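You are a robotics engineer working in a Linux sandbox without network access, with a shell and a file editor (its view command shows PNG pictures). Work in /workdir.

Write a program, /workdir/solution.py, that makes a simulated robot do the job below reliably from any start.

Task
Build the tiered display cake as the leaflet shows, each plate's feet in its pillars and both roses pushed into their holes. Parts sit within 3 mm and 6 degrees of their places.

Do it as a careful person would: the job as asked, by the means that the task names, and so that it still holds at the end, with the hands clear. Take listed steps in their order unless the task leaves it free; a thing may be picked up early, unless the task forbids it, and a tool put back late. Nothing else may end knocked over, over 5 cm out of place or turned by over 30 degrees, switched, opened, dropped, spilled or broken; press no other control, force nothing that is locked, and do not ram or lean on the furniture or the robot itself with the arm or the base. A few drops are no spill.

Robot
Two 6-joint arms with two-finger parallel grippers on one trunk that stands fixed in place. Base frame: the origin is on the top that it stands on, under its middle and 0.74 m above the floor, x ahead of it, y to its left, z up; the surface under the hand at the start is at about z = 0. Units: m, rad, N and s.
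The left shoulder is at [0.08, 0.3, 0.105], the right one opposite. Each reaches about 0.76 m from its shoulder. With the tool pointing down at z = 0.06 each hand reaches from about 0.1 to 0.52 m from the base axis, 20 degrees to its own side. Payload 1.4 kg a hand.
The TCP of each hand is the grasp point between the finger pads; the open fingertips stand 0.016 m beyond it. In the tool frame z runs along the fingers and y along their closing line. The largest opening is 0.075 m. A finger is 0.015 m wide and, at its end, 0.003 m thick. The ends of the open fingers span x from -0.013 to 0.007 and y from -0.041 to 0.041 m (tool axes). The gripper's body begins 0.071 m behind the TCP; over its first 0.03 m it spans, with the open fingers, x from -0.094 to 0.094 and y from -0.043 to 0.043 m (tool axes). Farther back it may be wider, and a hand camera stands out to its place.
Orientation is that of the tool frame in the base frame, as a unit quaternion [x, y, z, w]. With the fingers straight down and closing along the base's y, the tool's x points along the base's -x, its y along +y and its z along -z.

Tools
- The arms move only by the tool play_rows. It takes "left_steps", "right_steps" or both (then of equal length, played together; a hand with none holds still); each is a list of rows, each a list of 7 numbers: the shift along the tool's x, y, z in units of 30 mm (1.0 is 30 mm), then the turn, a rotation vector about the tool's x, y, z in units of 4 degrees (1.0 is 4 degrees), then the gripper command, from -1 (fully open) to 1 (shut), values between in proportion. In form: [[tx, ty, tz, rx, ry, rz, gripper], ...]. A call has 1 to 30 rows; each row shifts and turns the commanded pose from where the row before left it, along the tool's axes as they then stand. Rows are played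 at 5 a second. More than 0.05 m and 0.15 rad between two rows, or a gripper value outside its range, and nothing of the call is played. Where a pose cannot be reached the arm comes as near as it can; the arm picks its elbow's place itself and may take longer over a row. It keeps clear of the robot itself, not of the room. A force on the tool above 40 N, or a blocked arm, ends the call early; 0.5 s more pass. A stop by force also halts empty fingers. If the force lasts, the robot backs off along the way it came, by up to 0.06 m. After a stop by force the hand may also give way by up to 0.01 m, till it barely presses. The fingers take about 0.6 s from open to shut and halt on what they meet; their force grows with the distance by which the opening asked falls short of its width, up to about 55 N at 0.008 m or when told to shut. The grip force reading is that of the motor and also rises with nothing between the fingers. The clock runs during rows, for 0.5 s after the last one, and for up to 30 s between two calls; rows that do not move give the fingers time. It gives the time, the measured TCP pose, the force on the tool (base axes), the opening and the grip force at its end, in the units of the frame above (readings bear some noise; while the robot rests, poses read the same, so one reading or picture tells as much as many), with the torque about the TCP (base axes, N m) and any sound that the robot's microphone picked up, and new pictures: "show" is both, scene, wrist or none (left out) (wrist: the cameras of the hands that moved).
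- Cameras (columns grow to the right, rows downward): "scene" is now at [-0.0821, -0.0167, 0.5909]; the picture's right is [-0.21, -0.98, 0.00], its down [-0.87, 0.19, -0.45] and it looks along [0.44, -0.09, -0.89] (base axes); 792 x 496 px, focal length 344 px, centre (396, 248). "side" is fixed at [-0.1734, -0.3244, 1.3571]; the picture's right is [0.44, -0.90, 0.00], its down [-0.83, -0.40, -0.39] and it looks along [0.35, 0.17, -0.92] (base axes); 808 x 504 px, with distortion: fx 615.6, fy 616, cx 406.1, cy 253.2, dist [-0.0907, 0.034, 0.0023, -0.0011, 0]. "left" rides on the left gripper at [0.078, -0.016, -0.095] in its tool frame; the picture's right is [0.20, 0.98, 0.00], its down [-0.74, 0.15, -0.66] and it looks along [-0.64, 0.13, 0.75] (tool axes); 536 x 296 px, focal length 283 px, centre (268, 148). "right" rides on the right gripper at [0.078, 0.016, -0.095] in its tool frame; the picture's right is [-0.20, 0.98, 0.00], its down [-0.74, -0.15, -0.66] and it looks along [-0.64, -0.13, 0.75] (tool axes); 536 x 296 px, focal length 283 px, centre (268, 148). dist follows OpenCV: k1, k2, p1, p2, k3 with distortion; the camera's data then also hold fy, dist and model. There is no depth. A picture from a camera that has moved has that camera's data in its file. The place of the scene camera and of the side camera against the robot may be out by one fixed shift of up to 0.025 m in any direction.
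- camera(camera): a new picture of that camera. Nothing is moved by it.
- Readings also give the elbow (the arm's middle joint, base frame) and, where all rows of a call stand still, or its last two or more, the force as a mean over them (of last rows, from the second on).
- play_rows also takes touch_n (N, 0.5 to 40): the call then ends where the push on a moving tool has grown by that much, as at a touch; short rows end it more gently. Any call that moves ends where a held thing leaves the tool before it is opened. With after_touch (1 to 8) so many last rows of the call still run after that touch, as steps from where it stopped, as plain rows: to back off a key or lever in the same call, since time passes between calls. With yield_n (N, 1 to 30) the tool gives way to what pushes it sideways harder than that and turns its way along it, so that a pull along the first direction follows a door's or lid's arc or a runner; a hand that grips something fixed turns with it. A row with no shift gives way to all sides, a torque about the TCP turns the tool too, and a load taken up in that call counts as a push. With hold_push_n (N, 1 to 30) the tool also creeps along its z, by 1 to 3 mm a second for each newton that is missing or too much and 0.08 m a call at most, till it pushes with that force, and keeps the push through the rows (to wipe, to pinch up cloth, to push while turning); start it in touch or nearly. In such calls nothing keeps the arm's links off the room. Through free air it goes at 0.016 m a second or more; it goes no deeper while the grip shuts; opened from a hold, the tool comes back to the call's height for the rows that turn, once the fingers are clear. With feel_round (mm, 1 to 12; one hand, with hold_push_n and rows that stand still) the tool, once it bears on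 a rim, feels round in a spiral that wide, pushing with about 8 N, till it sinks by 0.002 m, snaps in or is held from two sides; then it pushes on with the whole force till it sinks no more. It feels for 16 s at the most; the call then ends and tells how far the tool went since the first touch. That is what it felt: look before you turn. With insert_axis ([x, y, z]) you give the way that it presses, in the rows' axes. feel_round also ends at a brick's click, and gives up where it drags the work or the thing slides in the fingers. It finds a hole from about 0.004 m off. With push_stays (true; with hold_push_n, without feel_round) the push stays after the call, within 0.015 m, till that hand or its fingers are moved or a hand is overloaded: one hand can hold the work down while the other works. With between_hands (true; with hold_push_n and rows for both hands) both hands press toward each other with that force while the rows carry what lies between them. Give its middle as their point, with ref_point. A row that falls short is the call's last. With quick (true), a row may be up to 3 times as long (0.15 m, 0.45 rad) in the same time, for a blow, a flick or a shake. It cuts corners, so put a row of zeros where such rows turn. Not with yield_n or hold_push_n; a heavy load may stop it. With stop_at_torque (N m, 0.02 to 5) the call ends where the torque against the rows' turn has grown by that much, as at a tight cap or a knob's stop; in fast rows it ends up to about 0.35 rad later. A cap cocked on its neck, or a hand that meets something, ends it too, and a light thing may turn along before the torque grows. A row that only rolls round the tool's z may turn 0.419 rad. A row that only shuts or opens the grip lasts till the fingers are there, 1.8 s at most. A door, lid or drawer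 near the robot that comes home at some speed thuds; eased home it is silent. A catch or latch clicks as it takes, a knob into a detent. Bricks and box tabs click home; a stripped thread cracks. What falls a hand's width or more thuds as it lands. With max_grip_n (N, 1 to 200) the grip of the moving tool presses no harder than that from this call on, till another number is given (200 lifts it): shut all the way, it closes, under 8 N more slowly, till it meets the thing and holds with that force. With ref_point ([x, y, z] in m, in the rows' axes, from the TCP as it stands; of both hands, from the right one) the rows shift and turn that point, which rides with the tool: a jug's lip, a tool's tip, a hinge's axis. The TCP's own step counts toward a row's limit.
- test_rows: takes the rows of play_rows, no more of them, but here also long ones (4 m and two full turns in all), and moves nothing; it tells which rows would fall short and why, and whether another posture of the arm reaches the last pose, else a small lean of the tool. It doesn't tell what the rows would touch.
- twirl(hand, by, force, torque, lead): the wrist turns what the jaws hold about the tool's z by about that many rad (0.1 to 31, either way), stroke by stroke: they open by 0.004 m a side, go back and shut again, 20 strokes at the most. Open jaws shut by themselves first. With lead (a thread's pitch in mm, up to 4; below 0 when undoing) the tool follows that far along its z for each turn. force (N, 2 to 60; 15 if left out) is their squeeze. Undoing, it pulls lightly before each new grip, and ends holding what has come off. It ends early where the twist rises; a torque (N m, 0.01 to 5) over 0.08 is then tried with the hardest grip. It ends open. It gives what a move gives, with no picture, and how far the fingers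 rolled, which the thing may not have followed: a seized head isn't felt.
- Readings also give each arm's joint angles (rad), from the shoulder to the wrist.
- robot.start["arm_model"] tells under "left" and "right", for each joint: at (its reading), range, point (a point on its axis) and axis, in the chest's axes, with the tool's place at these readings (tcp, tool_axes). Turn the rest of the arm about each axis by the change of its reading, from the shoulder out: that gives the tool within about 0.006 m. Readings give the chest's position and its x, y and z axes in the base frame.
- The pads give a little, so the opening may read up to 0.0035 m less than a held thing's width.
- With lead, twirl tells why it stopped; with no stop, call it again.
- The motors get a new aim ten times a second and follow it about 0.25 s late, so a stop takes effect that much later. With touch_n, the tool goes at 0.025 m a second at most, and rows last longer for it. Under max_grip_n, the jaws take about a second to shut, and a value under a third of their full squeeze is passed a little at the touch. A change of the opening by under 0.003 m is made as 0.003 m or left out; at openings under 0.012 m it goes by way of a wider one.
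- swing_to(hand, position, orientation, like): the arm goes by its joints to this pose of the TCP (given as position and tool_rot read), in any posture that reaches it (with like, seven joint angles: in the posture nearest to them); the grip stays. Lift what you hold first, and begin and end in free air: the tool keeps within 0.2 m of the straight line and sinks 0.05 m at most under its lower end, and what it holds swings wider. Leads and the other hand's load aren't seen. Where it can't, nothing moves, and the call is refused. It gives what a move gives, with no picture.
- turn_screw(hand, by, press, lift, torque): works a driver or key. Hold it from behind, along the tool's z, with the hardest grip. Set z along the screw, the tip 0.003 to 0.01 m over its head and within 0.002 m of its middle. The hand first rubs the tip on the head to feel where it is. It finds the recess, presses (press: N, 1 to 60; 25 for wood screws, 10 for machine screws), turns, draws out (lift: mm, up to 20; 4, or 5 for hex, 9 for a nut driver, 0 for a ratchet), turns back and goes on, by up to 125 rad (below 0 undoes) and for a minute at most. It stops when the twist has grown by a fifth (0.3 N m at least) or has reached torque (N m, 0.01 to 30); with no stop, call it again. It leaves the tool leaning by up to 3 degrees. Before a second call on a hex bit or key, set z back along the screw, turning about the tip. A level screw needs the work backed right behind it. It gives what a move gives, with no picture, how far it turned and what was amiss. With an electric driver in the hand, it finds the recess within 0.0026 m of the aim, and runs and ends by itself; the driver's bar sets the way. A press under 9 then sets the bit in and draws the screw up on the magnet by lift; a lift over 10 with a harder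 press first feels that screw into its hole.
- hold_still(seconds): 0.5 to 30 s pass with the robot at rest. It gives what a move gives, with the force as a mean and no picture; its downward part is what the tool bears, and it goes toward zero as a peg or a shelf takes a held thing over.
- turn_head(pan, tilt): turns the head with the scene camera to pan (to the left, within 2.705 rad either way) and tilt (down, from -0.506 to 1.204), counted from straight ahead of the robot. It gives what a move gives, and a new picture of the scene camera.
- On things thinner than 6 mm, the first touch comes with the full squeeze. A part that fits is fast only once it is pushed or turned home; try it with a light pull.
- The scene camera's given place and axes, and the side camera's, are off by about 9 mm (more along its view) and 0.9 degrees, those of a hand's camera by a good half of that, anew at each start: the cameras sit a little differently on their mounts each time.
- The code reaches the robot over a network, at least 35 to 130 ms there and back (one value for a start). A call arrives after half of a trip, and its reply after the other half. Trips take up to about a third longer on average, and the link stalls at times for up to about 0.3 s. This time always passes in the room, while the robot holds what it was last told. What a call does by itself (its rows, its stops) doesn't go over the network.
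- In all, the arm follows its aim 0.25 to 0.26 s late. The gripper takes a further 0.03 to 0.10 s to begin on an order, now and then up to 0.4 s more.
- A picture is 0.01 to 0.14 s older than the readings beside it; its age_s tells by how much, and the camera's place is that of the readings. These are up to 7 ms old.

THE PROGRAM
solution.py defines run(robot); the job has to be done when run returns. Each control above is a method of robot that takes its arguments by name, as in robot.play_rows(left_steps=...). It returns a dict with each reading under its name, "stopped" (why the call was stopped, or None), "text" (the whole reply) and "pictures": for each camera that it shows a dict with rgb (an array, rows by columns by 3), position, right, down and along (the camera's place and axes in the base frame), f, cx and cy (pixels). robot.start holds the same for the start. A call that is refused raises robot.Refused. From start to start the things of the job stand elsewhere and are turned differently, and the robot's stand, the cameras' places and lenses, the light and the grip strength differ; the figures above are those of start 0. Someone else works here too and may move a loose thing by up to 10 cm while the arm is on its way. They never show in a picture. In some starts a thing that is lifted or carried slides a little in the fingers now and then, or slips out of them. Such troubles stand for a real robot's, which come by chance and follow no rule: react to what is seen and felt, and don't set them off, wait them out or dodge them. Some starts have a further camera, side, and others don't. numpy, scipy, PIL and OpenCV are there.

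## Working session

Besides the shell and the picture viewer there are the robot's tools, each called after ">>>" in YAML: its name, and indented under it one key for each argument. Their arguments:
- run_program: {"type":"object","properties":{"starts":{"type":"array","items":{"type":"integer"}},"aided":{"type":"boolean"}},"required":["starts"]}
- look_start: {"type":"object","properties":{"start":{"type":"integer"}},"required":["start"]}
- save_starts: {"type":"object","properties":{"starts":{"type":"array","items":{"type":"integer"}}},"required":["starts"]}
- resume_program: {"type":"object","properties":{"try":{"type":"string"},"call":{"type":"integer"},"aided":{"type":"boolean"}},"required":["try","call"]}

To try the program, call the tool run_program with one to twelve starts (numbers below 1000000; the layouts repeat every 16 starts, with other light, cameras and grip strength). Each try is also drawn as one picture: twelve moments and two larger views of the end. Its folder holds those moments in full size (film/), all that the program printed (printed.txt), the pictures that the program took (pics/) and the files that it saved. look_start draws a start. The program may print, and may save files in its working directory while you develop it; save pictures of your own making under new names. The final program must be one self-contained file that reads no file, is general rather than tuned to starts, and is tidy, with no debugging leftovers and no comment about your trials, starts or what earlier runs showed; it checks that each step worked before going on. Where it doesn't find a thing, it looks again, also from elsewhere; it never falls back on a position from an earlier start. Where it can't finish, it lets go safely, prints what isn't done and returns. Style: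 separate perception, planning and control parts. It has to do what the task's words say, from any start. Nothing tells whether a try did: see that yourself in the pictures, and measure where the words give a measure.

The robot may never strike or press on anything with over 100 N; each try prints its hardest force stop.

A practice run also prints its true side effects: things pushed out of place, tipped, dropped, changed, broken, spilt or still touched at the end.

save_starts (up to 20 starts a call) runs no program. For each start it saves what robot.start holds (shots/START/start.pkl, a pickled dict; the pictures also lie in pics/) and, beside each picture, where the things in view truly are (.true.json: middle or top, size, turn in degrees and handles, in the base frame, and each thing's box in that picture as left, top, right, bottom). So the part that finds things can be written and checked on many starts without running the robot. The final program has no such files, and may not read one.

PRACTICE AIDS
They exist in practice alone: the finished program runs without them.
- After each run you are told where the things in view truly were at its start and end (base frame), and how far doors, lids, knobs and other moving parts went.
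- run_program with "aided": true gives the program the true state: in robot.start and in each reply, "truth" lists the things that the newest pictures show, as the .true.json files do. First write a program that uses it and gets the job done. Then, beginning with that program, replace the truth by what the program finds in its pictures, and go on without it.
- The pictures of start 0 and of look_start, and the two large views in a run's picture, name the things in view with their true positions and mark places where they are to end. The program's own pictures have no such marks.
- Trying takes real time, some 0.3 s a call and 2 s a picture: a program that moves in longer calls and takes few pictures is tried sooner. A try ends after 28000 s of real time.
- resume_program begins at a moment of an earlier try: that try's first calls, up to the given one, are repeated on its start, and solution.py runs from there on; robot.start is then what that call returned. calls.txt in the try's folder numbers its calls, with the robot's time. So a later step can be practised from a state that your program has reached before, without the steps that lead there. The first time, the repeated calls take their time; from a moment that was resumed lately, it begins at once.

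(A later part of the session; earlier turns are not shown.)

View /workdir/runs/002_start1/pics/000_scene.png

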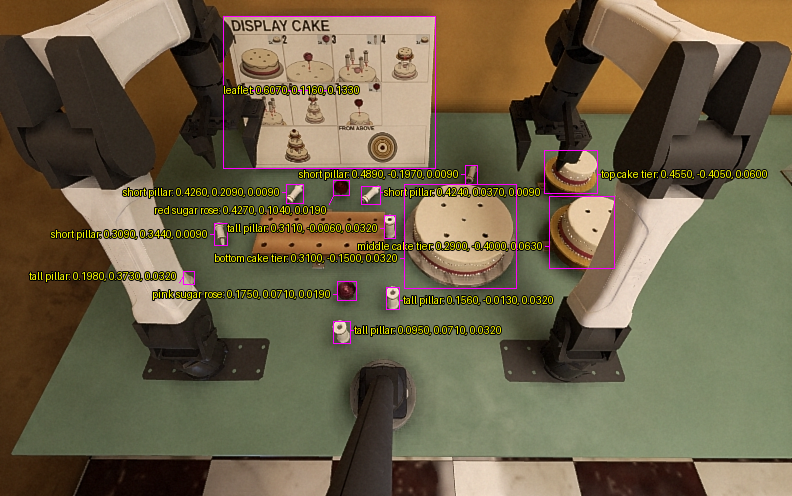

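```bash
cd /workdir; cat > /tmp/l.py <<'E'
import json,glob
for s in range(16):
    seen={}
    for f in glob.glob(f'shots/{s}/pics/*.true.json'):
        for t in json.load(open(f))['things']:
            seen[(t['name'],tuple(t['centre']))]=t
    print('---',s,len(seen))
    for k in sorted(seen):
        t=seen[k]; print('  ',t['name'],t['centre'],t['size'],t['yaw'],t['tilt'],t['foot_top_z'],{a:b for a,b in t.items() if a not in('name','centre','size','yaw','tilt','foot_top_z','box')} or '')
E
python3 /tmp/l.py
python3 -c "
from PIL import Image
for g in range(4):
    W=Image.new('RGB',(792*2,496*2))
    for i in range(4):
        im=Image.open(f'shots/{g*4+i}/pics/000_scene.png'); print(im.size)
        W.paste(im,((i%2)*792,(i//2)*496))
    W.save(f'/tmp/m{g}.png')
"
```

```text
--- 0 14
   bottom cake tier [0.31, -0.15, 0.032] [0.23, 0.23, 0.064] -90.0 0 [0.0, 0.064] 
   leaflet [0.606, 0.101, 0.133] [0.42, 0.193, 0.265] -89.0 0 [0.0, 0.265] 
   middle cake tier [0.29, -0.4, 0.063] [0.156, 0.156, 0.055] -90.0 0 [0.035, 0.09] 
   pink sugar rose [0.467, -0.037, 0.019] [0.035, 0.035, 0.037] 66.0 0 [0.0, 0.037] 
   red sugar rose [0.439, 0.167, 0.019] [0.035, 0.035, 0.037] 26.0 0 [0.0, 0.037] 
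   short pillar [0.136, -0.097, 0.009] [0.018, 0.018, 0.053] 26.0 91 [0.0, 0.018] 
   short pillar [0.217, 0.174, 0.009] [0.018, 0.018, 0.053] 101.0 91 [0.0, 0.018] 
   short pillar [0.412, 0.027, 0.009] [0.018, 0.018, 0.053] 133.0 91 [0.0, 0.018] 
   short pillar [0.495, -0.13, 0.009] [0.018, 0.018, 0.053] -177.0 92 [-0.004, 0.021] 
   tall pillar [0.113, 0.194, 0.032] [0.022, 0.022, 0.063] 49.0 0 [0.0, 0.063] 
   tall pillar [0.188, 0.064, 0.032] [0.022, 0.022, 0.063] -111.0 0 [0.0, 0.063] 
   tall pillar [0.214, 0.11, 0.032] [0.022, 0.022, 0.063] 165.0 0 [0.0, 0.063] 
   tall pillar [0.445, 0.234, 0.032] [0.022, 0.022, 0.063] -107.0 0 [0.0, 0.063] 
   top cake tier [0.455, -0.405, 0.06] [0.11, 0.11, 0.049] -90.0 0 [0.035, 0.084] 
--- 1 14
   bottom cake tier [0.31, -0.15, 0.032] [0.23, 0.23, 0.064] -90.0 0 [0.0, 0.064] 
   leaflet [0.607, 0.116, 0.133] [0.42, 0.193, 0.265] -89.0 0 [0.0, 0.265] 
   middle cake tier [0.29, -0.4, 0.063] [0.156, 0.156, 0.055] -90.0 0 [0.035, 0.09] 
   pink sugar rose [0.175, 0.071, 0.019] [0.035, 0.035, 0.037] -126.0 0 [0.0, 0.037] 
   red sugar rose [0.427, 0.104, 0.019] [0.035, 0.035, 0.037] -140.0 0 [0.0, 0.037] 
   short pillar [0.309, 0.344, 0.009] [0.018, 0.018, 0.053] 115.0 91 [0.0, 0.018] 
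   short pillar [0.424, 0.037, 0.009] [0.018, 0.018, 0.053] -128.0 91 [0.0, 0.018] 
   short pillar [0.426, 0.209, 0.009] [0.018, 0.018, 0.053] -115.0 91 [0.0, 0.018] 
   short pillar [0.489, -0.197, 0.009] [0.018, 0.018, 0.053] -112.0 91 [0.0, 0.018] 
   tall pillar [0.095, 0.071, 0.032] [0.022, 0.022, 0.063] -99.0 0 [0.0, 0.063] 
   tall pillar [0.156, -0.013, 0.032] [0.022, 0.022, 0.063] -5.0 0 [0.0, 0.063] 
   tall pillar [0.198, 0.373, 0.032] [0.022, 0.022, 0.063] -22.0 0 [0.0, 0.063] 
   tall pillar [0.311, -0.006, 0.032] [0.022, 0.022, 0.063] -81.0 0 [0.0, 0.063] 
   top cake tier [0.455, -0.405, 0.06] [0.11, 0.11, 0.049] -90.0 0 [0.035, 0.084] 
--- 2 14
   bottom cake tier [0.31, -0.15, 0.032] [0.23, 0.23, 0.064] -90.0 0 [0.0, 0.064] 
   leaflet [0.604, 0.053, 0.133] [0.42, 0.193, 0.265] -90.0 0 [0.0, 0.265] 
   middle cake tier [0.29, -0.4, 0.063] [0.156, 0.156, 0.055] -90.0 0 [0.035, 0.09] 
   pink sugar rose [0.491, -0.228, 0.019] [0.035, 0.035, 0.037] 61.0 0 [0.0, 0.037] 
   red sugar rose [0.136, -0.089, 0.019] [0.035, 0.035, 0.037] 153.0 0 [0.0, 0.037] 
   short pillar [0.162, 0.054, 0.009] [0.018, 0.018, 0.053] -145.0 91 [0.0, 0.018] 
   short pillar [0.216, 0.025, 0.009] [0.018, 0.018, 0.053] 177.0 91 [0.0, 0.018] 
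   short pillar [0.373, 0.348, 0.009] [0.018, 0.018, 0.053] 136.0 91 [0.0, 0.018] 
   short pillar [0.415, 0.007, 0.009] [0.018, 0.018, 0.053] 106.0 91 [0.0, 0.018] 
   tall pillar [0.134, 0.32, 0.032] [0.022, 0.022, 0.063] 35.0 0 [0.0, 0.063] 
   tall pillar [0.16, 0.255, 0.032] [0.022, 0.022, 0.063] -165.0 0 [0.0, 0.063] 
   tall pillar [0.205, 0.271, 0.032] [0.022, 0.022, 0.063] -3.0 0 [0.0, 0.063] 
   tall pillar [0.427, 0.274, 0.032] [0.022, 0.022, 0.063] 166.0 0 [0.0, 0.063] 
   top cake tier [0.455, -0.405, 0.06] [0.11, 0.11, 0.049] -90.0 0 [0.035, 0.084] 
--- 3 14
   bottom cake tier [0.31, -0.2, 0.032] [0.23, 0.23, 0.064] -90.0 0 [0.0, 0.064] 
   leaflet [0.592, 0.063, 0.133] [0.42, 0.193, 0.265] -86.0 0 [0.0, 0.265] 
   middle cake tier [0.29, -0.45, 0.063] [0.156, 0.156, 0.055] -90.0 0 [0.035, 0.09] 
   pink sugar rose [0.435, 0.098, 0.019] [0.035, 0.035, 0.037] -135.0 0 [0.0, 0.037] 
   red sugar rose [0.201, 0.152, 0.019] [0.035, 0.035, 0.037] 151.0 0 [0.0, 0.037] 
   short pillar [0.358, 0.223, 0.009] [0.018, 0.018, 0.053] -100.0 91 [0.0, 0.018] 
   short pillar [0.395, 0.09, 0.009] [0.018, 0.018, 0.053] 31.0 92 [-0.004, 0.021] 
   short pillar [0.431, 0.229, 0.009] [0.018, 0.018, 0.053] 91.0 91 [0.0, 0.018] 
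   short pillar [0.499, -0.285, 0.009] [0.018, 0.018, 0.053] 81.0 91 [0.0, 0.018] 
   tall pillar [0.125, -0.009, 0.032] [0.022, 0.022, 0.063] -15.0 0 [0.0, 0.063] 
   tall pillar [0.15, 0.091, 0.032] [0.022, 0.022, 0.063] -163.0 0 [0.0, 0.063] 
   tall pillar [0.237, 0.028, 0.032] [0.022, 0.022, 0.063] 28.0 0 [0.0, 0.063] 
   tall pillar [0.423, 0.16, 0.032] [0.022, 0.022, 0.063] -102.0 0 [0.0, 0.063] 
   top cake tier [0.455, -0.455, 0.06] [0.11, 0.11, 0.049] -90.0 0 [0.035, 0.084] 
--- 4 14
   bottom cake tier [0.31, -0.15, 0.032] [0.23, 0.23, 0.064] -90.0 0 [0.0, 0.064] 
   leaflet [0.6, 0.072, 0.133] [0.42, 0.193, 0.265] -90.0 0 [0.0, 0.265] 
   middle cake tier [0.29, -0.4, 0.063] [0.156, 0.156, 0.055] -90.0 0 [0.035, 0.09] 
   pink sugar rose [0.248, -0.008, 0.013] [0.035, 0.035, 0.037] 30.0 54 [-0.016, 0.041] 
   red sugar rose [0.193, 0.253, 0.019] [0.035, 0.035, 0.037] -144.0 0 [0.0, 0.037] 
   short pillar [0.12, 0.118, 0.009] [0.018, 0.018, 0.053] -15.0 91 [0.0, 0.018] 
   short pillar [0.239, 0.084, 0.009] [0.018, 0.018, 0.053] -148.0 91 [0.0, 0.018] 
   short pillar [0.333, 0.292, 0.009] [0.018, 0.018, 0.053] -150.0 92 [-0.004, 0.021] 
   short pillar [0.424, 0.188, 0.009] [0.018, 0.018, 0.053] -33.0 91 [0.0, 0.018] 
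   tall pillar [0.119, -0.025, 0.032] [0.022, 0.022, 0.063] -166.0 0 [0.0, 0.063] 
   tall pillar [0.425, 0.303, 0.032] [0.022, 0.022, 0.063] -7.0 0 [0.0, 0.063] 
   tall pillar [0.466, -0.053, 0.032] [0.022, 0.022, 0.063] -178.0 0 [0.0, 0.063] 
   tall pillar [0.466, 0.129, 0.032] [0.022, 0.022, 0.063] -18.0 0 [0.0, 0.063] 
   top cake tier [0.455, -0.405, 0.06] [0.11, 0.11, 0.049] -90.0 0 [0.035, 0.084] 
--- 5 14
   bottom cake tier [0.31, -0.25, 0.032] [0.23, 0.23, 0.064] -90.0 0 [0.0, 0.064] 
   leaflet [0.589, 0.042, 0.133] [0.42, 0.193, 0.265] -92.0 0 [0.0, 0.265] 
   middle cake tier [0.29, -0.5, 0.063] [0.156, 0.156, 0.055] -90.0 0 [0.035, 0.09] 
   pink sugar rose [0.203, 0.239, 0.019] [0.035, 0.035, 0.037] -154.0 0 [0.0, 0.037] 
   red sugar rose [0.472, -0.411, 0.019] [0.035, 0.035, 0.037] 115.0 0 [0.0, 0.037] 
   short pillar [0.139, -0.032, 0.009] [0.018, 0.018, 0.053] -143.0 91 [0.0, 0.018] 
   short pillar [0.244, -0.021, 0.009] [0.018, 0.018, 0.053] 9.0 91 [0.0, 0.018] 
   short pillar [0.413, 0.014, 0.009] [0.018, 0.018, 0.053] -5.0 91 [0.0, 0.018] 
   short pillar [0.422, -0.072, 0.009] [0.018, 0.018, 0.053] 96.0 91 [0.0, 0.018] 
   tall pillar [0.127, 0.128, 0.032] [0.022, 0.022, 0.063] -76.0 0 [0.0, 0.063] 
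   tall pillar [0.194, -0.085, 0.032] [0.022, 0.022, 0.063] 91.0 0 [0.0, 0.063] 
   tall pillar [0.197, 0.114, 0.032] [0.022, 0.022, 0.063] -85.0 0 [0.0, 0.063] 
   tall pillar [0.451, 0.115, 0.032] [0.022, 0.022, 0.063] 84.0 0 [0.0, 0.063] 
   top cake tier [0.455, -0.505, 0.06] [0.11, 0.11, 0.049] -90.0 0 [0.035, 0.084] 
--- 6 14
   bottom cake tier [0.31, -0.2, 0.032] [0.23, 0.23, 0.064] -90.0 0 [0.0, 0.064] 
   leaflet [0.566, 0.125, 0.133] [0.42, 0.193, 0.265] -94.0 0 [0.0, 0.265] 
   middle cake tier [0.29, -0.45, 0.063] [0.156, 0.156, 0.055] -90.0 0 [0.035, 0.09] 
   pink sugar rose [0.202, 0.17, 0.019] [0.035, 0.035, 0.037] -132.0 0 [0.0, 0.037] 
   red sugar rose [0.397, 0.065, 0.019] [0.035, 0.035, 0.037] -177.0 0 [0.0, 0.037] 
   short pillar [0.195, -0.033, 0.009] [0.018, 0.018, 0.053] 25.0 91 [0.0, 0.018] 
   short pillar [0.197, 0.098, 0.009] [0.018, 0.018, 0.053] 174.0 91 [0.0, 0.018] 
   short pillar [0.333, 0.308, 0.009] [0.018, 0.018, 0.053] -151.0 91 [0.0, 0.018] 
   short pillar [0.407, -0.017, 0.009] [0.018, 0.018, 0.053] -52.0 91 [0.0, 0.018] 
   tall pillar [0.118, 0.205, 0.032] [0.022, 0.022, 0.063] -74.0 0 [0.0, 0.063] 
   tall pillar [0.134, 0.028, 0.032] [0.022, 0.022, 0.063] 113.0 0 [0.0, 0.063] 
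   tall pillar [0.296, 0.268, 0.011] [0.022, 0.022, 0.063] 175.0 92 [-0.005, 0.026] 
   tall pillar [0.413, 0.137, 0.032] [0.022, 0.022, 0.063] -141.0 0 [0.0, 0.063] 
   top cake tier [0.455, -0.455, 0.06] [0.11, 0.11, 0.049] -90.0 0 [0.035, 0.084] 
--- 7 14
   bottom cake tier [0.31, -0.05, 0.032] [0.23, 0.23, 0.064] -90.0 0 [0.0, 0.064] 
   leaflet [0.59, 0.172, 0.133] [0.42, 0.193, 0.265] -84.0 0 [0.0, 0.265] 
   middle cake tier [0.29, -0.3, 0.063] [0.156, 0.156, 0.055] -90.0 0 [0.035, 0.09] 
   pink sugar rose [0.249, 0.461, 0.019] [0.035, 0.035, 0.037] -154.0 0 [0.0, 0.037] 
   red sugar rose [0.406, 0.269, 0.013] [0.035, 0.035, 0.037] -156.0 54 [-0.016, 0.041] 
   short pillar [0.148, 0.28, 0.009] [0.018, 0.018, 0.053] -130.0 91 [0.0, 0.018] 
   short pillar [0.168, 0.109, 0.009] [0.018, 0.018, 0.053] -86.0 91 [0.0, 0.018] 
   short pillar [0.201, 0.188, 0.009] [0.018, 0.018, 0.053] 178.0 91 [0.0, 0.018] 
   short pillar [0.438, 0.342, 0.009] [0.018, 0.018, 0.053] 163.0 91 [-0.002, 0.02] 
   tall pillar [0.156, 0.184, 0.032] [0.022, 0.022, 0.063] -37.0 0 [0.0, 0.063] 
   tall pillar [0.421, 0.132, 0.032] [0.022, 0.022, 0.063] 97.0 0 [0.0, 0.063] 
   tall pillar [0.421, 0.295, 0.011] [0.022, 0.022, 0.063] -104.0 91 [-0.005, 0.026] 
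   tall pillar [0.425, 0.201, 0.032] [0.022, 0.022, 0.063] 160.0 0 [0.0, 0.063] 
   top cake tier [0.455, -0.305, 0.06] [0.11, 0.11, 0.049] -90.0 0 [0.035, 0.084] 
--- 8 14
   bottom cake tier [0.31, -0.15, 0.032] [0.23, 0.23, 0.064] -90.0 0 [0.0, 0.064] 
   leaflet [0.578, 0.122, 0.133] [0.42, 0.193, 0.265] -93.0 0 [0.0, 0.265] 
   middle cake tier [0.29, -0.4, 0.063] [0.156, 0.156, 0.055] -90.0 0 [0.035, 0.09] 
   pink sugar rose [0.402, 0.314, 0.019] [0.035, 0.035, 0.037] -77.0 0 [0.0, 0.037] 
   red sugar rose [0.424, 0.242, 0.019] [0.035, 0.035, 0.037] -108.0 0 [0.0, 0.037] 
   short pillar [0.158, 0.122, 0.009] [0.018, 0.018, 0.053] -30.0 91 [0.0, 0.018] 
   short pillar [0.254, 0.291, 0.009] [0.018, 0.018, 0.053] -20.0 92 [-0.004, 0.021] 
   short pillar [0.33, -0.007, 0.009] [0.018, 0.018, 0.053] -95.0 91 [0.0, 0.018] 
   short pillar [0.417, 0.017, 0.009] [0.018, 0.018, 0.053] 30.0 91 [0.0, 0.018] 
   tall pillar [0.144, 0.233, 0.011] [0.022, 0.022, 0.063] 94.0 92 [-0.005, 0.026] 
   tall pillar [0.192, 0.196, 0.032] [0.022, 0.022, 0.063] -58.0 0 [0.0, 0.063] 
   tall pillar [0.346, 0.377, 0.032] [0.022, 0.022, 0.063] -79.0 0 [0.0, 0.063] 
   tall pillar [0.457, -0.194, 0.032] [0.022, 0.022, 0.063] 80.0 0 [0.0, 0.063] 
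   top cake tier [0.455, -0.405, 0.06] [0.11, 0.11, 0.049] -90.0 0 [0.035, 0.084] 
--- 9 14
   bottom cake tier [0.31, -0.15, 0.032] [0.23, 0.23, 0.064] -90.0 0 [0.0, 0.064] 
   leaflet [0.587, 0.151, 0.133] [0.42, 0.193, 0.265] -96.0 0 [0.0, 0.265] 
   middle cake tier [0.29, -0.4, 0.063] [0.156, 0.156, 0.055] -90.0 0 [0.035, 0.09] 
   pink sugar rose [0.41, 0.119, 0.019] [0.035, 0.035, 0.037] -94.0 0 [0.0, 0.037] 
   red sugar rose [0.518, -0.304, 0.019] [0.035, 0.035, 0.037] 54.0 0 [0.0, 0.037] 
   short pillar [0.146, 0.144, 0.009] [0.018, 0.018, 0.053] -144.0 91 [0.0, 0.018] 
   short pillar [0.297, 0.312, 0.009] [0.018, 0.018, 0.053] 115.0 91 [0.0, 0.018] 
   short pillar [0.415, 0.023, 0.009] [0.018, 0.018, 0.053] -79.0 91 [0.0, 0.018] 
   short pillar [0.423, 0.197, 0.009] [0.018, 0.018, 0.053] 47.0 91 [0.0, 0.018] 
   tall pillar [0.13, 0.214, 0.032] [0.022, 0.022, 0.063] -20.0 0 [0.0, 0.063] 
   tall pillar [0.142, 0.318, 0.032] [0.022, 0.022, 0.063] -71.0 0 [0.0, 0.063] 
   tall pillar [0.175, 0.045, 0.032] [0.022, 0.022, 0.063] 180.0 0 [0.0, 0.063] 
   tall pillar [0.501, -0.098, 0.032] [0.022, 0.022, 0.063] -47.0 0 [0.0, 0.063] 
   top cake tier [0.455, -0.405, 0.06] [0.11, 0.11, 0.049] -90.0 0 [0.035, 0.084] 
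--- 10 14
   bottom cake tier [0.31, -0.05, 0.032] [0.23, 0.23, 0.064] -90.0 0 [0.0, 0.064] 
   leaflet [0.561, 0.204, 0.133] [0.42, 0.193, 0.265] -89.0 0 [0.0, 0.265] 
   middle cake tier [0.29, -0.3, 0.063] [0.156, 0.156, 0.055] -90.0 0 [0.035, 0.09] 
   pink sugar rose [0.42, 0.166, 0.019] [0.035, 0.035, 0.037] 85.0 0 [0.0, 0.037] 
   red sugar rose [0.175, 0.161, 0.019] [0.035, 0.035, 0.037] 126.0 0 [0.0, 0.037] 
   short pillar [0.154, 0.433, 0.009] [0.018, 0.018, 0.053] 15.0 91 [0.0, 0.018] 
   short pillar [0.203, 0.266, 0.009] [0.018, 0.018, 0.053] 4.0 91 [0.0, 0.018] 
   short pillar [0.231, 0.144, 0.009] [0.018, 0.018, 0.053] -39.0 91 [0.0, 0.018] 
   short pillar [0.316, 0.41, 0.009] [0.018, 0.018, 0.053] -170.0 91 [-0.002, 0.02] 
   tall pillar [0.103, 0.061, 0.032] [0.022, 0.022, 0.063] -42.0 0 [0.0, 0.063] 
   tall pillar [0.247, 0.08, 0.011] [0.022, 0.022, 0.063] 126.0 91 [-0.003, 0.024] 
   tall pillar [0.398, 0.38, 0.032] [0.022, 0.022, 0.063] -130.0 0 [0.0, 0.063] 
   tall pillar [0.408, 0.108, 0.011] [0.022, 0.022, 0.063] -92.0 91 [-0.003, 0.024] 
   top cake tier [0.455, -0.305, 0.06] [0.11, 0.11, 0.049] -90.0 0 [0.035, 0.084] 
--- 11 14
   bottom cake tier [0.31, -0.05, 0.032] [0.23, 0.23, 0.064] -90.0 0 [0.0, 0.064] 
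   leaflet [0.582, 0.143, 0.133] [0.42, 0.193, 0.265] -82.0 0 [0.0, 0.265] 
   middle cake tier [0.29, -0.3, 0.063] [0.156, 0.156, 0.055] -90.0 0 [0.035, 0.09] 
   pink sugar rose [0.419, 0.328, 0.019] [0.035, 0.035, 0.037] -34.0 0 [0.0, 0.037] 
   red sugar rose [0.134, 0.002, 0.019] [0.035, 0.035, 0.037] -139.0 0 [0.0, 0.037] 
   short pillar [0.164, 0.08, 0.009] [0.018, 0.018, 0.053] -171.0 91 [0.0, 0.018] 
   short pillar [0.363, 0.448, 0.009] [0.018, 0.018, 0.053] 176.0 91 [0.0, 0.018] 
   short pillar [0.39, 0.265, 0.009] [0.018, 0.018, 0.053] 119.0 91 [-0.004, 0.022] 
   short pillar [0.479, 0.415, 0.009] [0.018, 0.018, 0.053] -136.0 91 [0.0, 0.018] 
   tall pillar [0.189, 0.405, 0.032] [0.022, 0.022, 0.063] -1.0 0 [0.0, 0.063] 
   tall pillar [0.234, 0.269, 0.032] [0.022, 0.022, 0.063] 133.0 0 [0.0, 0.063] 
   tall pillar [0.396, 0.136, 0.032] [0.022, 0.022, 0.063] 122.0 0 [0.0, 0.063] 
   tall pillar [0.424, 0.193, 0.032] [0.022, 0.022, 0.063] 142.0 0 [0.0, 0.063] 
   top cake tier [0.455, -0.305, 0.06] [0.11, 0.11, 0.049] -90.0 0 [0.035, 0.084] 
--- 12 14
   bottom cake tier [0.31, -0.15, 0.032] [0.23, 0.23, 0.064] -90.0 0 [0.0, 0.064] 
   leaflet [0.594, 0.126, 0.133] [0.42, 0.193, 0.265] -90.0 0 [0.0, 0.265] 
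   middle cake tier [0.29, -0.4, 0.063] [0.156, 0.156, 0.055] -90.0 0 [0.035, 0.09] 
   pink sugar rose [0.207, 0.074, 0.019] [0.035, 0.035, 0.037] -172.0 180 [0.0, 0.037] 
   red sugar rose [0.412, 0.169, 0.019] [0.035, 0.035, 0.037] -172.0 0 [0.0, 0.037] 
   short pillar [0.177, 0.289, 0.009] [0.018, 0.018, 0.053] -144.0 91 [0.0, 0.018] 
   short pillar [0.248, 0.34, 0.009] [0.018, 0.018, 0.053] -46.0 91 [0.0, 0.018] 
   short pillar [0.399, 0.332, 0.009] [0.018, 0.018, 0.053] 68.0 91 [0.0, 0.018] 
   short pillar [0.413, 0.035, 0.009] [0.018, 0.018, 0.053] 2.0 91 [0.0, 0.018] 
   tall pillar [0.108, 0.193, 0.032] [0.022, 0.022, 0.063] 130.0 0 [0.0, 0.063] 
   tall pillar [0.177, 0.099, 0.032] [0.022, 0.022, 0.063] 41.0 0 [0.0, 0.063] 
   tall pillar [0.425, 0.224, 0.032] [0.022, 0.022, 0.063] -166.0 0 [0.0, 0.063] 
   tall pillar [0.433, 0.097, 0.032] [0.022, 0.022, 0.063] 116.0 0 [0.0, 0.063] 
   top cake tier [0.455, -0.405, 0.06] [0.11, 0.11, 0.049] -90.0 0 [0.035, 0.084] 
--- 13 14
   bottom cake tier [0.31, -0.15, 0.032] [0.23, 0.23, 0.064] -90.0 0 [0.0, 0.064] 
   leaflet [0.568, 0.028, 0.133] [0.42, 0.193, 0.265] -85.0 0 [0.0, 0.265] 
   middle cake tier [0.29, -0.4, 0.063] [0.156, 0.156, 0.055] -90.0 0 [0.035, 0.09] 
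   pink sugar rose [0.398, 0.187, 0.016] [0.035, 0.035, 0.037] -116.0 84 [-0.008, 0.039] 
   red sugar rose [0.407, 0.335, 0.019] [0.035, 0.035, 0.037] 42.0 0 [0.0, 0.037] 
   short pillar [0.123, 0.094, 0.009] [0.018, 0.018, 0.053] 19.0 91 [0.0, 0.018] 
   short pillar [0.153, -0.024, 0.009] [0.018, 0.018, 0.053] 154.0 91 [0.0, 0.018] 
   short pillar [0.178, 0.062, 0.009] [0.018, 0.018, 0.053] 165.0 91 [0.0, 0.018] 
   short pillar [0.294, -0.025, 0.013] [0.018, 0.018, 0.053] -137.0 69 [-0.007, 0.034] 
   tall pillar [0.116, -0.093, 0.032] [0.022, 0.022, 0.063] -153.0 0 [0.0, 0.063] 
   tall pillar [0.123, 0.162, 0.032] [0.022, 0.022, 0.063] 77.0 0 [0.0, 0.063] 
   tall pillar [0.292, 0.308, 0.032] [0.022, 0.022, 0.063] -88.0 0 [0.0, 0.063] 
   tall pillar [0.405, 0.099, 0.032] [0.022, 0.022, 0.063] -67.0 0 [0.0, 0.063] 
   top cake tier [0.455, -0.405, 0.06] [0.11, 0.11, 0.049] -90.0 0 [0.035, 0.084] 
--- 14 14
   bottom cake tier [0.31, -0.2, 0.032] [0.23, 0.23, 0.064] -90.0 0 [0.0, 0.064] 
   leaflet [0.581, 0.108, 0.133] [0.42, 0.193, 0.265] -86.0 0 [0.0, 0.265] 
   middle cake tier [0.29, -0.45, 0.063] [0.156, 0.156, 0.055] -90.0 0 [0.035, 0.09] 
   pink sugar rose [0.197, 0.212, 0.019] [0.035, 0.035, 0.037] -26.0 0 [0.0, 0.037] 
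   red sugar rose [0.482, -0.23, 0.019] [0.035, 0.035, 0.037] 84.0 0 [0.0, 0.037] 
   short pillar [0.084, -0.061, 0.009] [0.018, 0.018, 0.053] -113.0 91 [0.0, 0.018] 
   short pillar [0.214, 0.304, 0.009] [0.018, 0.018, 0.053] -42.0 91 [0.0, 0.018] 
   short pillar [0.392, 0.0, 0.009] [0.018, 0.018, 0.053] 6.0 91 [0.0, 0.018] 
   short pillar [0.486, -0.156, 0.009] [0.018, 0.018, 0.053] -104.0 91 [0.0, 0.018] 
   tall pillar [0.358, 0.305, 0.032] [0.022, 0.022, 0.063] -71.0 0 [0.0, 0.063] 
   tall pillar [0.406, 0.132, 0.032] [0.022, 0.022, 0.063] 111.0 0 [0.0, 0.063] 
   tall pillar [0.422, 0.212, 0.032] [0.022, 0.022, 0.063] 127.0 0 [0.0, 0.063] 
   tall pillar [0.44, 0.05, 0.032] [0.022, 0.022, 0.063] -46.0 0 [0.0, 0.063] 
   top cake tier [0.455, -0.455, 0.06] [0.11, 0.11, 0.049] -90.0 0 [0.035, 0.084] 
--- 15 14
   bottom cake tier [0.31, -0.15, 0.032] [0.23, 0.23, 0.064] -90.0 0 [0.0, 0.064] 
   leaflet [0.577, 0.167, 0.133] [0.42, 0.193, 0.265] -83.0 0 [0.0, 0.265] 
   middle cake tier [0.29, -0.4, 0.063] [0.156, 0.156, 0.055] -90.0 0 [0.035, 0.09] 
   pink sugar rose [0.416, 0.187, 0.013] [0.035, 0.035, 0.037] 114.0 53 [-0.017, 0.043] 
   red sugar rose [0.41, 0.262, 0.019] [0.035, 0.035, 0.037] -169.0 0 [0.0, 0.037] 
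   short pillar [0.116, 0.059, 0.009] [0.018, 0.018, 0.053] -57.0 91 [0.0, 0.018] 
   short pillar [0.38, 0.308, 0.009] [0.018, 0.018, 0.053] -92.0 91 [0.0, 0.018] 
   short pillar [0.383, 0.2, 0.009] [0.018, 0.018, 0.053] -46.0 91 [-0.002, 0.02] 
   short pillar [0.391, 0.041, 0.009] [0.018, 0.018, 0.053] 108.0 91 [0.0, 0.018] 
   tall pillar [0.123, 0.142, 0.032] [0.022, 0.022, 0.063] -78.0 0 [0.0, 0.063] 
   tall pillar [0.205, 0.119, 0.011] [0.022, 0.022, 0.063] 102.0 92 [-0.005, 0.026] 
   tall pillar [0.414, 0.123, 0.011] [0.022, 0.022, 0.063] -85.0 92 [-0.005, 0.026] 
   tall pillar [0.424, 0.101, 0.032] [0.022, 0.022, 0.063] 42.0 0 [0.0, 0.063] 
   top cake tier [0.455, -0.405, 0.06] [0.11, 0.11, 0.049] -90.0 0 [0.035, 0.084] 
(792, 496)
(792, 496)
(792, 496)
(792, 496)
(792, 496)
(792, 496)
(792, 496)
(792, 496)
(792, 496)
(792, 496)
(792, 496)
(792, 496)
(792, 496)
(792, 496)
(792, 496)
(792, 496)
```

View /tmp/m0.png

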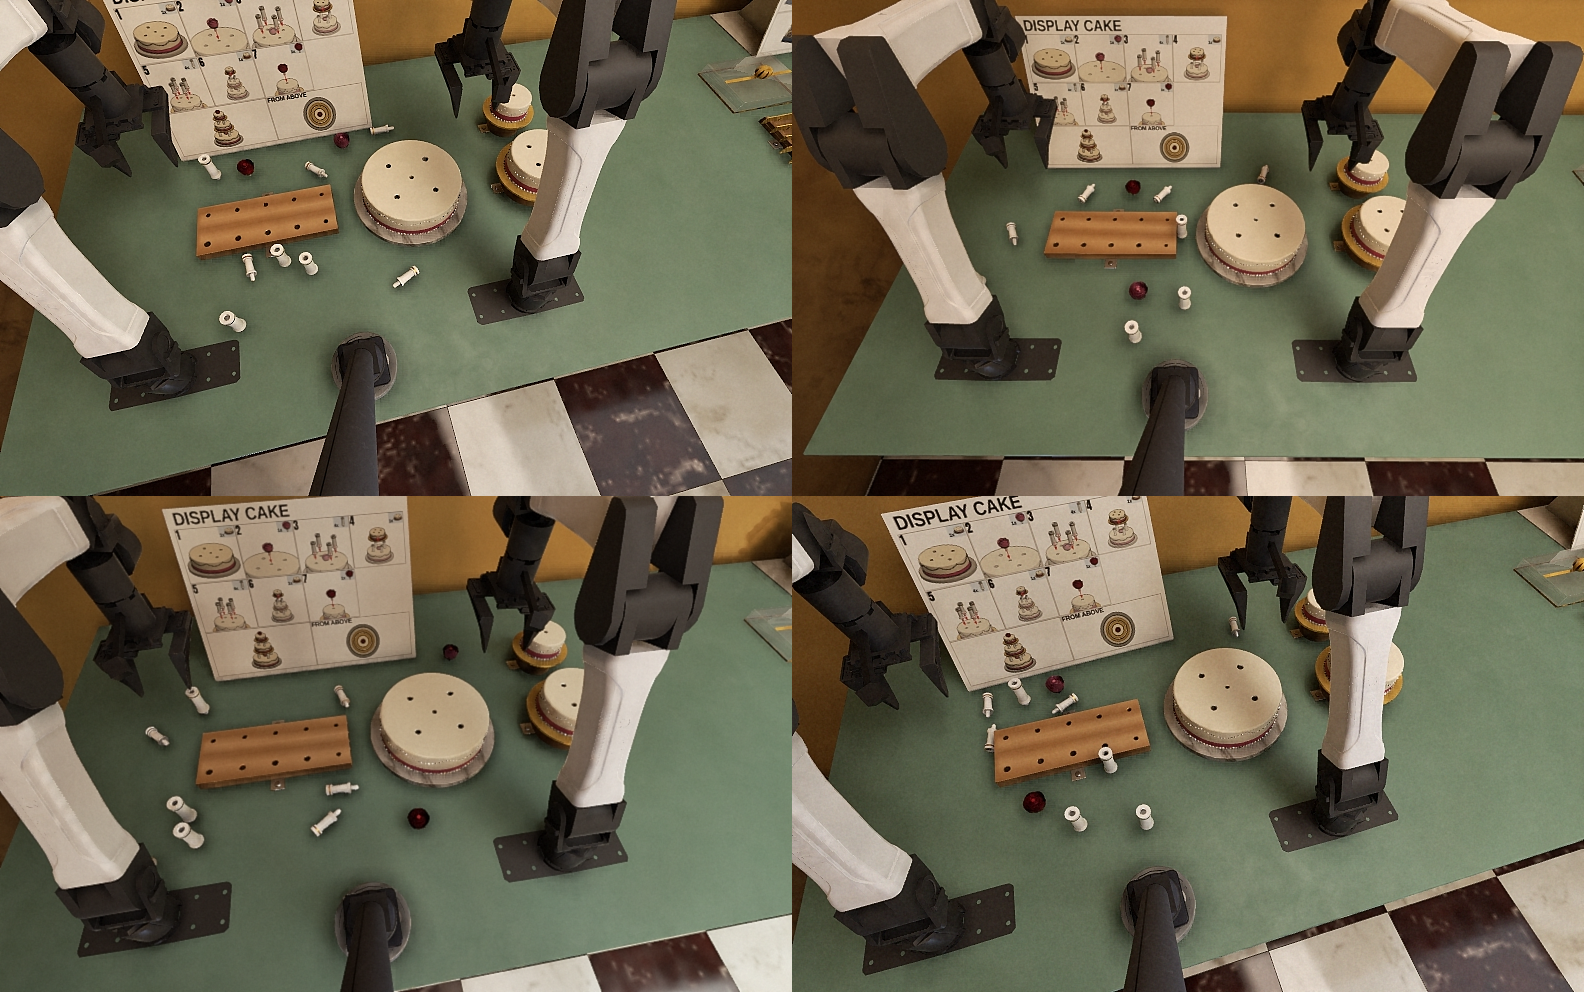

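View /tmp/m1.png

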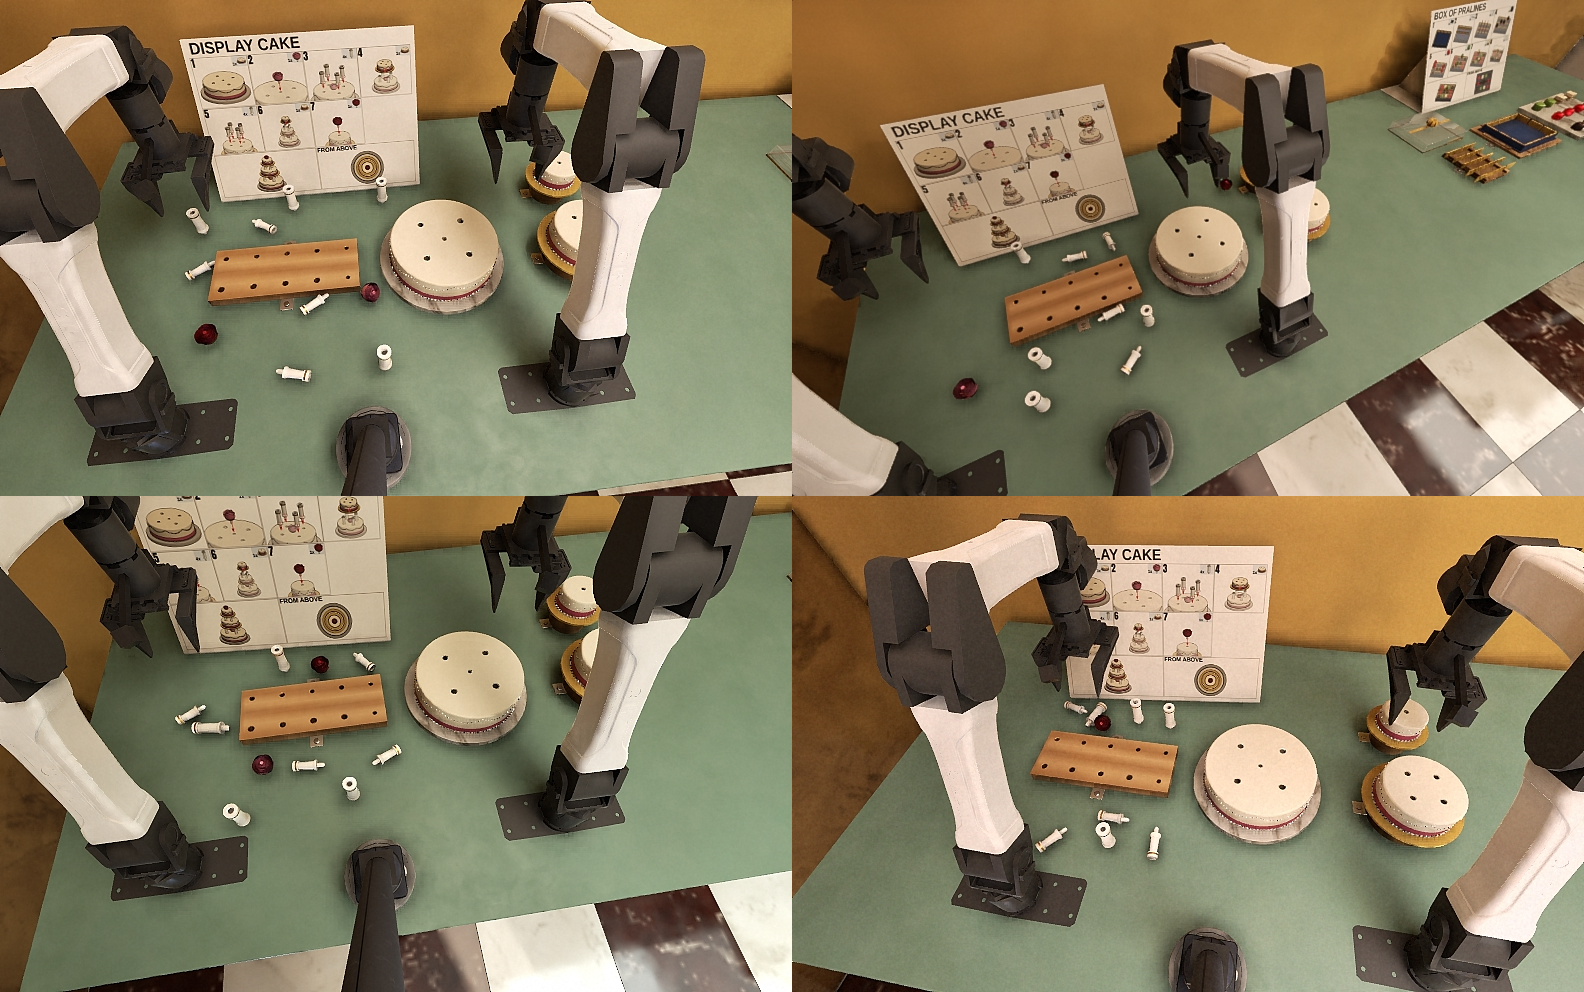

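View /tmp/m2.png

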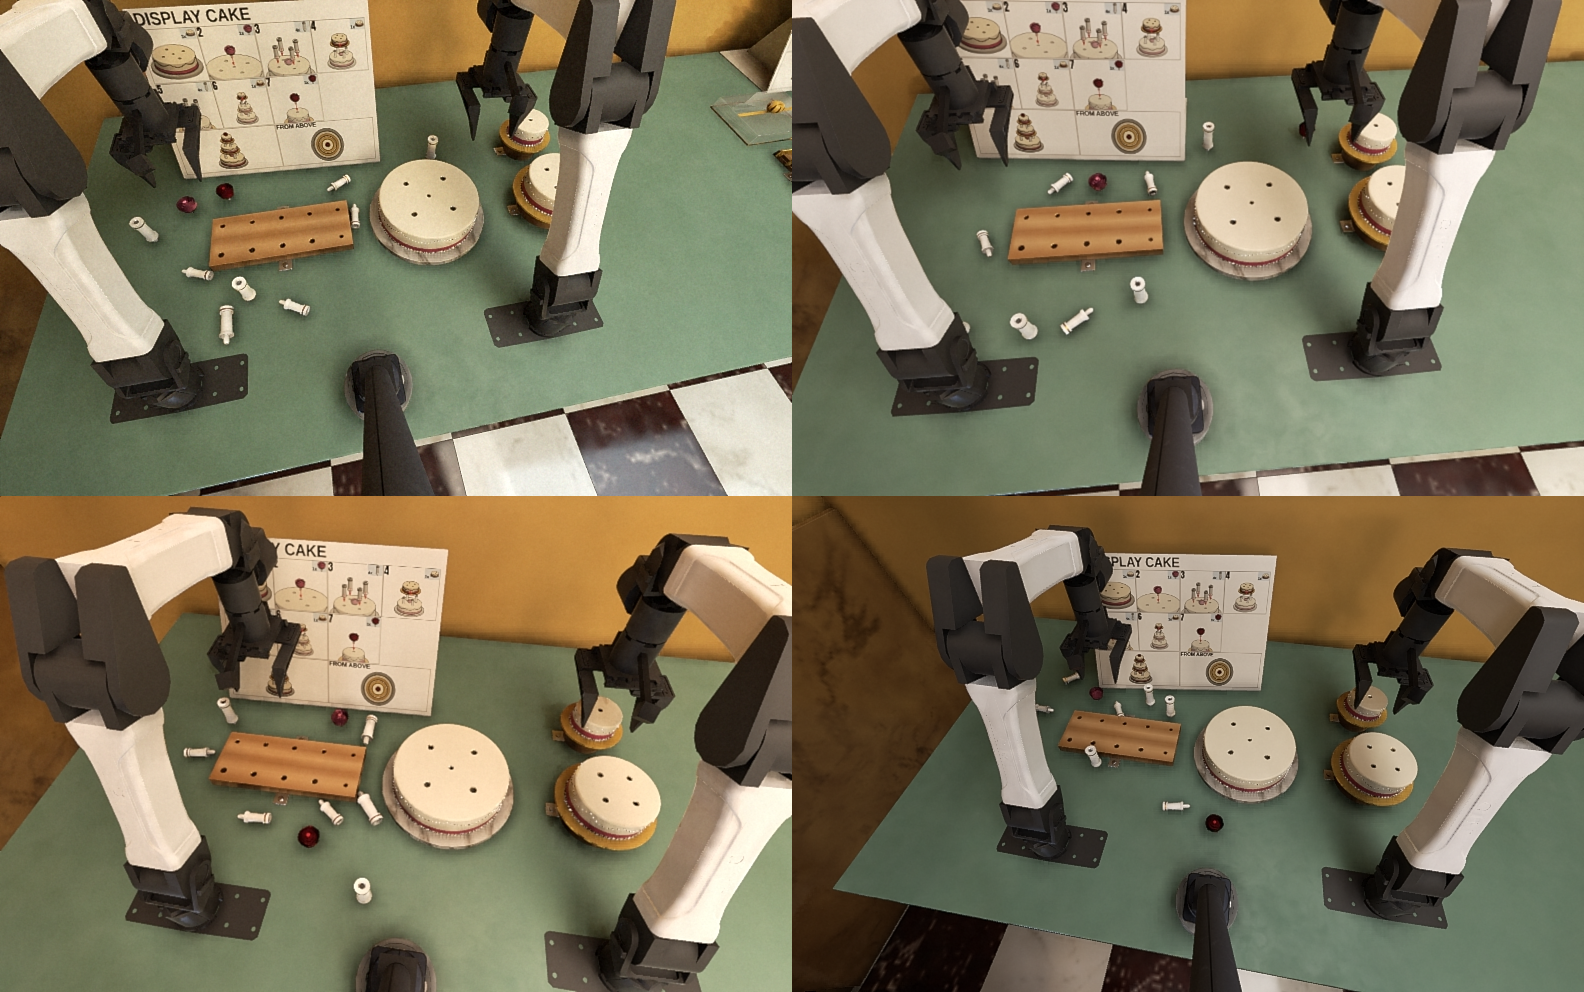

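View /tmp/m3.png

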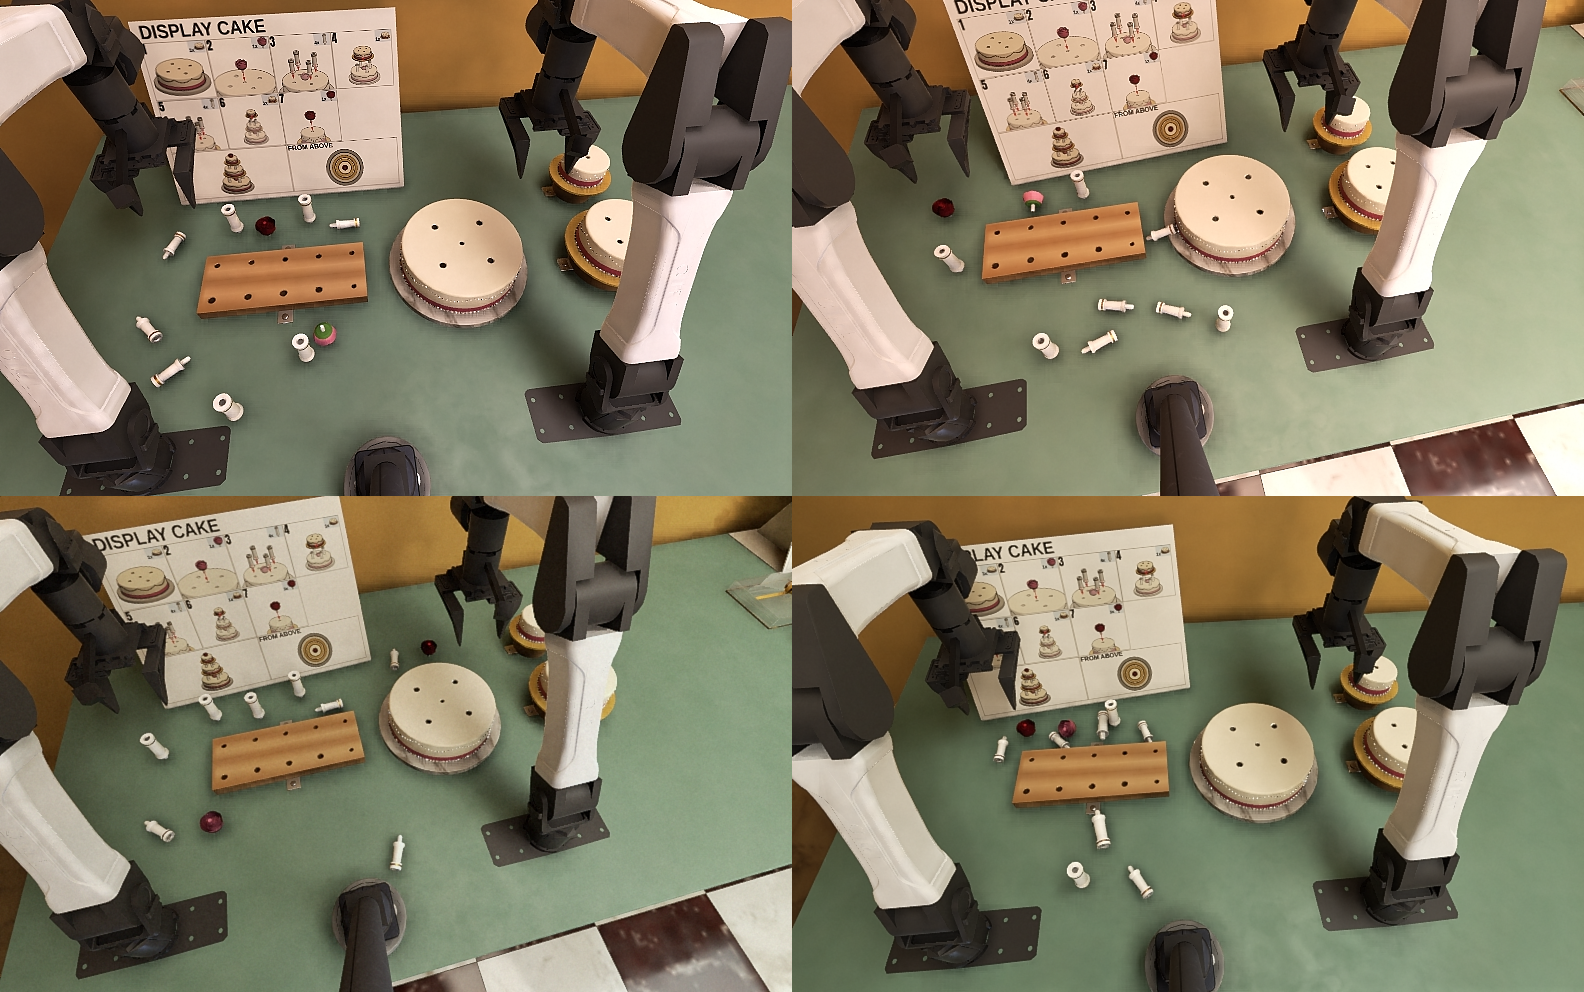

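```bash
cd /workdir; python3 -c "
from PIL import Image
a=Image.open('shots/12/pics/000_scene.png').crop((120,0,420,210)).resize((1200,840),Image.LANCZOS)
b=Image.open('shots/3/pics/000_scene.png').crop((365,140,505,280)).resize((420,420),Image.LANCZOS)
c=Image.open('shots/7/pics/000_scene.png').crop((545,195,705,355)).resize((420,420),Image.LANCZOS)
W=Image.new('RGB',(1620,840)); W.paste(a,(0,0)); W.paste(b,(1200,0)); W.paste(c,(1200,420)); W.save('/tmp/z.png')
"
python3 - <<'E'
import pickle
for s in range(16):
    d=pickle.load(open(f'/workdir/shots/{s}/start.pkl','rb'))
    print(s,d['head pan, tilt'],{c:(p['f'],p['rgb'].shape[:2]) for c,p in d['pictures'].items()},d['pictures']['scene']['position'],d['pictures'].get('side',{}).get('position'))
E
```

```text
0 [-0.211, 1.107] {'scene': (343.8, (496, 792)), 'right': (282.8, (296, 536)), 'left': (282.8, (296, 536)), 'side': (615.6, (504, 808))} [-0.0821 -0.0167  0.5909] [-0.1734 -0.3244  1.3571]
1 [-0.014, 1.009] {'scene': (333.4, (496, 792)), 'right': (282.8, (296, 536)), 'left': (282.8, (296, 536)), 'side': (364.3, (504, 808))} [-0.0708 -0.0013  0.5992] [ 0.2118 -0.1239  1.1124]
2 [-0.152, 1.004] {'scene': (372.8, (496, 792)), 'right': (282.8, (296, 536)), 'left': (282.8, (296, 536)), 'side': (405.8, (504, 808))} [-0.0713 -0.0135  0.5996] [ 0.3146 -0.314   1.0591]
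3 [-0.274, 1.028] {'scene': (389.5, (496, 792)), 'right': (282.8, (296, 536)), 'left': (282.8, (296, 536)), 'side': (615.6, (504, 808))} [-0.0758 -0.0236  0.5976] [-0.0851 -0.1374  1.3503]
4 [-0.122, 0.965] {'scene': (389.3, (496, 792)), 'right': (282.8, (296, 536)), 'left': (282.8, (296, 536)), 'side': (451.5, (504, 808))} [-0.0674 -0.0115  0.6032] [-0.011  -0.3128  0.9893]
5 [-0.431, 0.929] {'scene': (315.6, (496, 792)), 'right': (282.8, (296, 536)), 'left': (282.8, (296, 536)), 'side': (472.5, (504, 808))} [-0.0723 -0.0402  0.6066] [-0.0149 -0.3454  1.0413]
6 [-0.141, 1.108] {'scene': (362.3, (496, 792)), 'right': (282.8, (296, 536)), 'left': (282.8, (296, 536)), 'side': (441.4, (504, 808))} [-0.0814 -0.0111  0.5908] [ 0.4198 -0.2137  1.0599]
7 [0.168, 0.906] {'scene': (367.0, (496, 792)), 'right': (282.8, (296, 536)), 'left': (282.8, (296, 536)), 'side': (615.6, (504, 808))} [-0.0628  0.0164  0.6089] [-0.1204 -0.0269  1.0033]
8 [-0.201, 1.028] {'scene': (352.3, (496, 792)), 'right': (282.8, (296, 536)), 'left': (282.8, (296, 536)), 'side': (525.0, (504, 808))} [-0.0744 -0.0175  0.5975] [ 0.1288 -0.2745  1.3981]
9 [-0.082, 1.019] {'scene': (391.9, (496, 792)), 'right': (282.8, (296, 536)), 'left': (282.8, (296, 536)), 'side': (615.6, (504, 808))} [-0.072  -0.0072  0.5982] [ 0.5117 -0.0901  1.4209]
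10 [0.129, 0.942] {'scene': (384.7, (496, 792)), 'right': (282.8, (296, 536)), 'left': (282.8, (296, 536)), 'side': (495.0, (504, 808))} [-0.0656  0.0123  0.6052] [0.4807 0.2309 1.0349]
11 [0.147, 0.983] {'scene': (309.1, (496, 792)), 'right': (282.8, (296, 536)), 'left': (282.8, (296, 536)), 'side': (615.6, (504, 808))} [-0.0693  0.0134  0.6016] [-0.0563  0.1477  1.433 ]
12 [-0.103, 0.963] {'scene': (405.9, (496, 792)), 'right': (282.8, (296, 536)), 'left': (282.8, (296, 536)), 'side': (440.9, (504, 808))} [-0.0671 -0.0096  0.6034] [ 0.0164 -0.2993  1.063 ]
13 [-0.192, 1.037] {'scene': (409.7, (496, 792)), 'right': (282.8, (296, 536)), 'left': (282.8, (296, 536)), 'side': (482.2, (504, 808))} [-0.0751 -0.0164  0.5967] [ 0.0029 -0.2838  1.066 ]
14 [-0.244, 1.018] {'scene': (379.5, (496, 792)), 'right': (282.8, (296, 536)), 'left': (282.8, (296, 536)), 'side': (615.6, (504, 808))} [-0.0742 -0.0214  0.5984] [-0.0189 -0.1633  1.0181]
15 [-0.094, 0.963] {'scene': (388.7, (496, 792)), 'right': (282.8, (296, 536)), 'left': (282.8, (296, 536)), 'side': (382.2, (504, 808))} [-0.067  -0.0088  0.6033] [ 0.0977 -0.3229  1.007 ]
```

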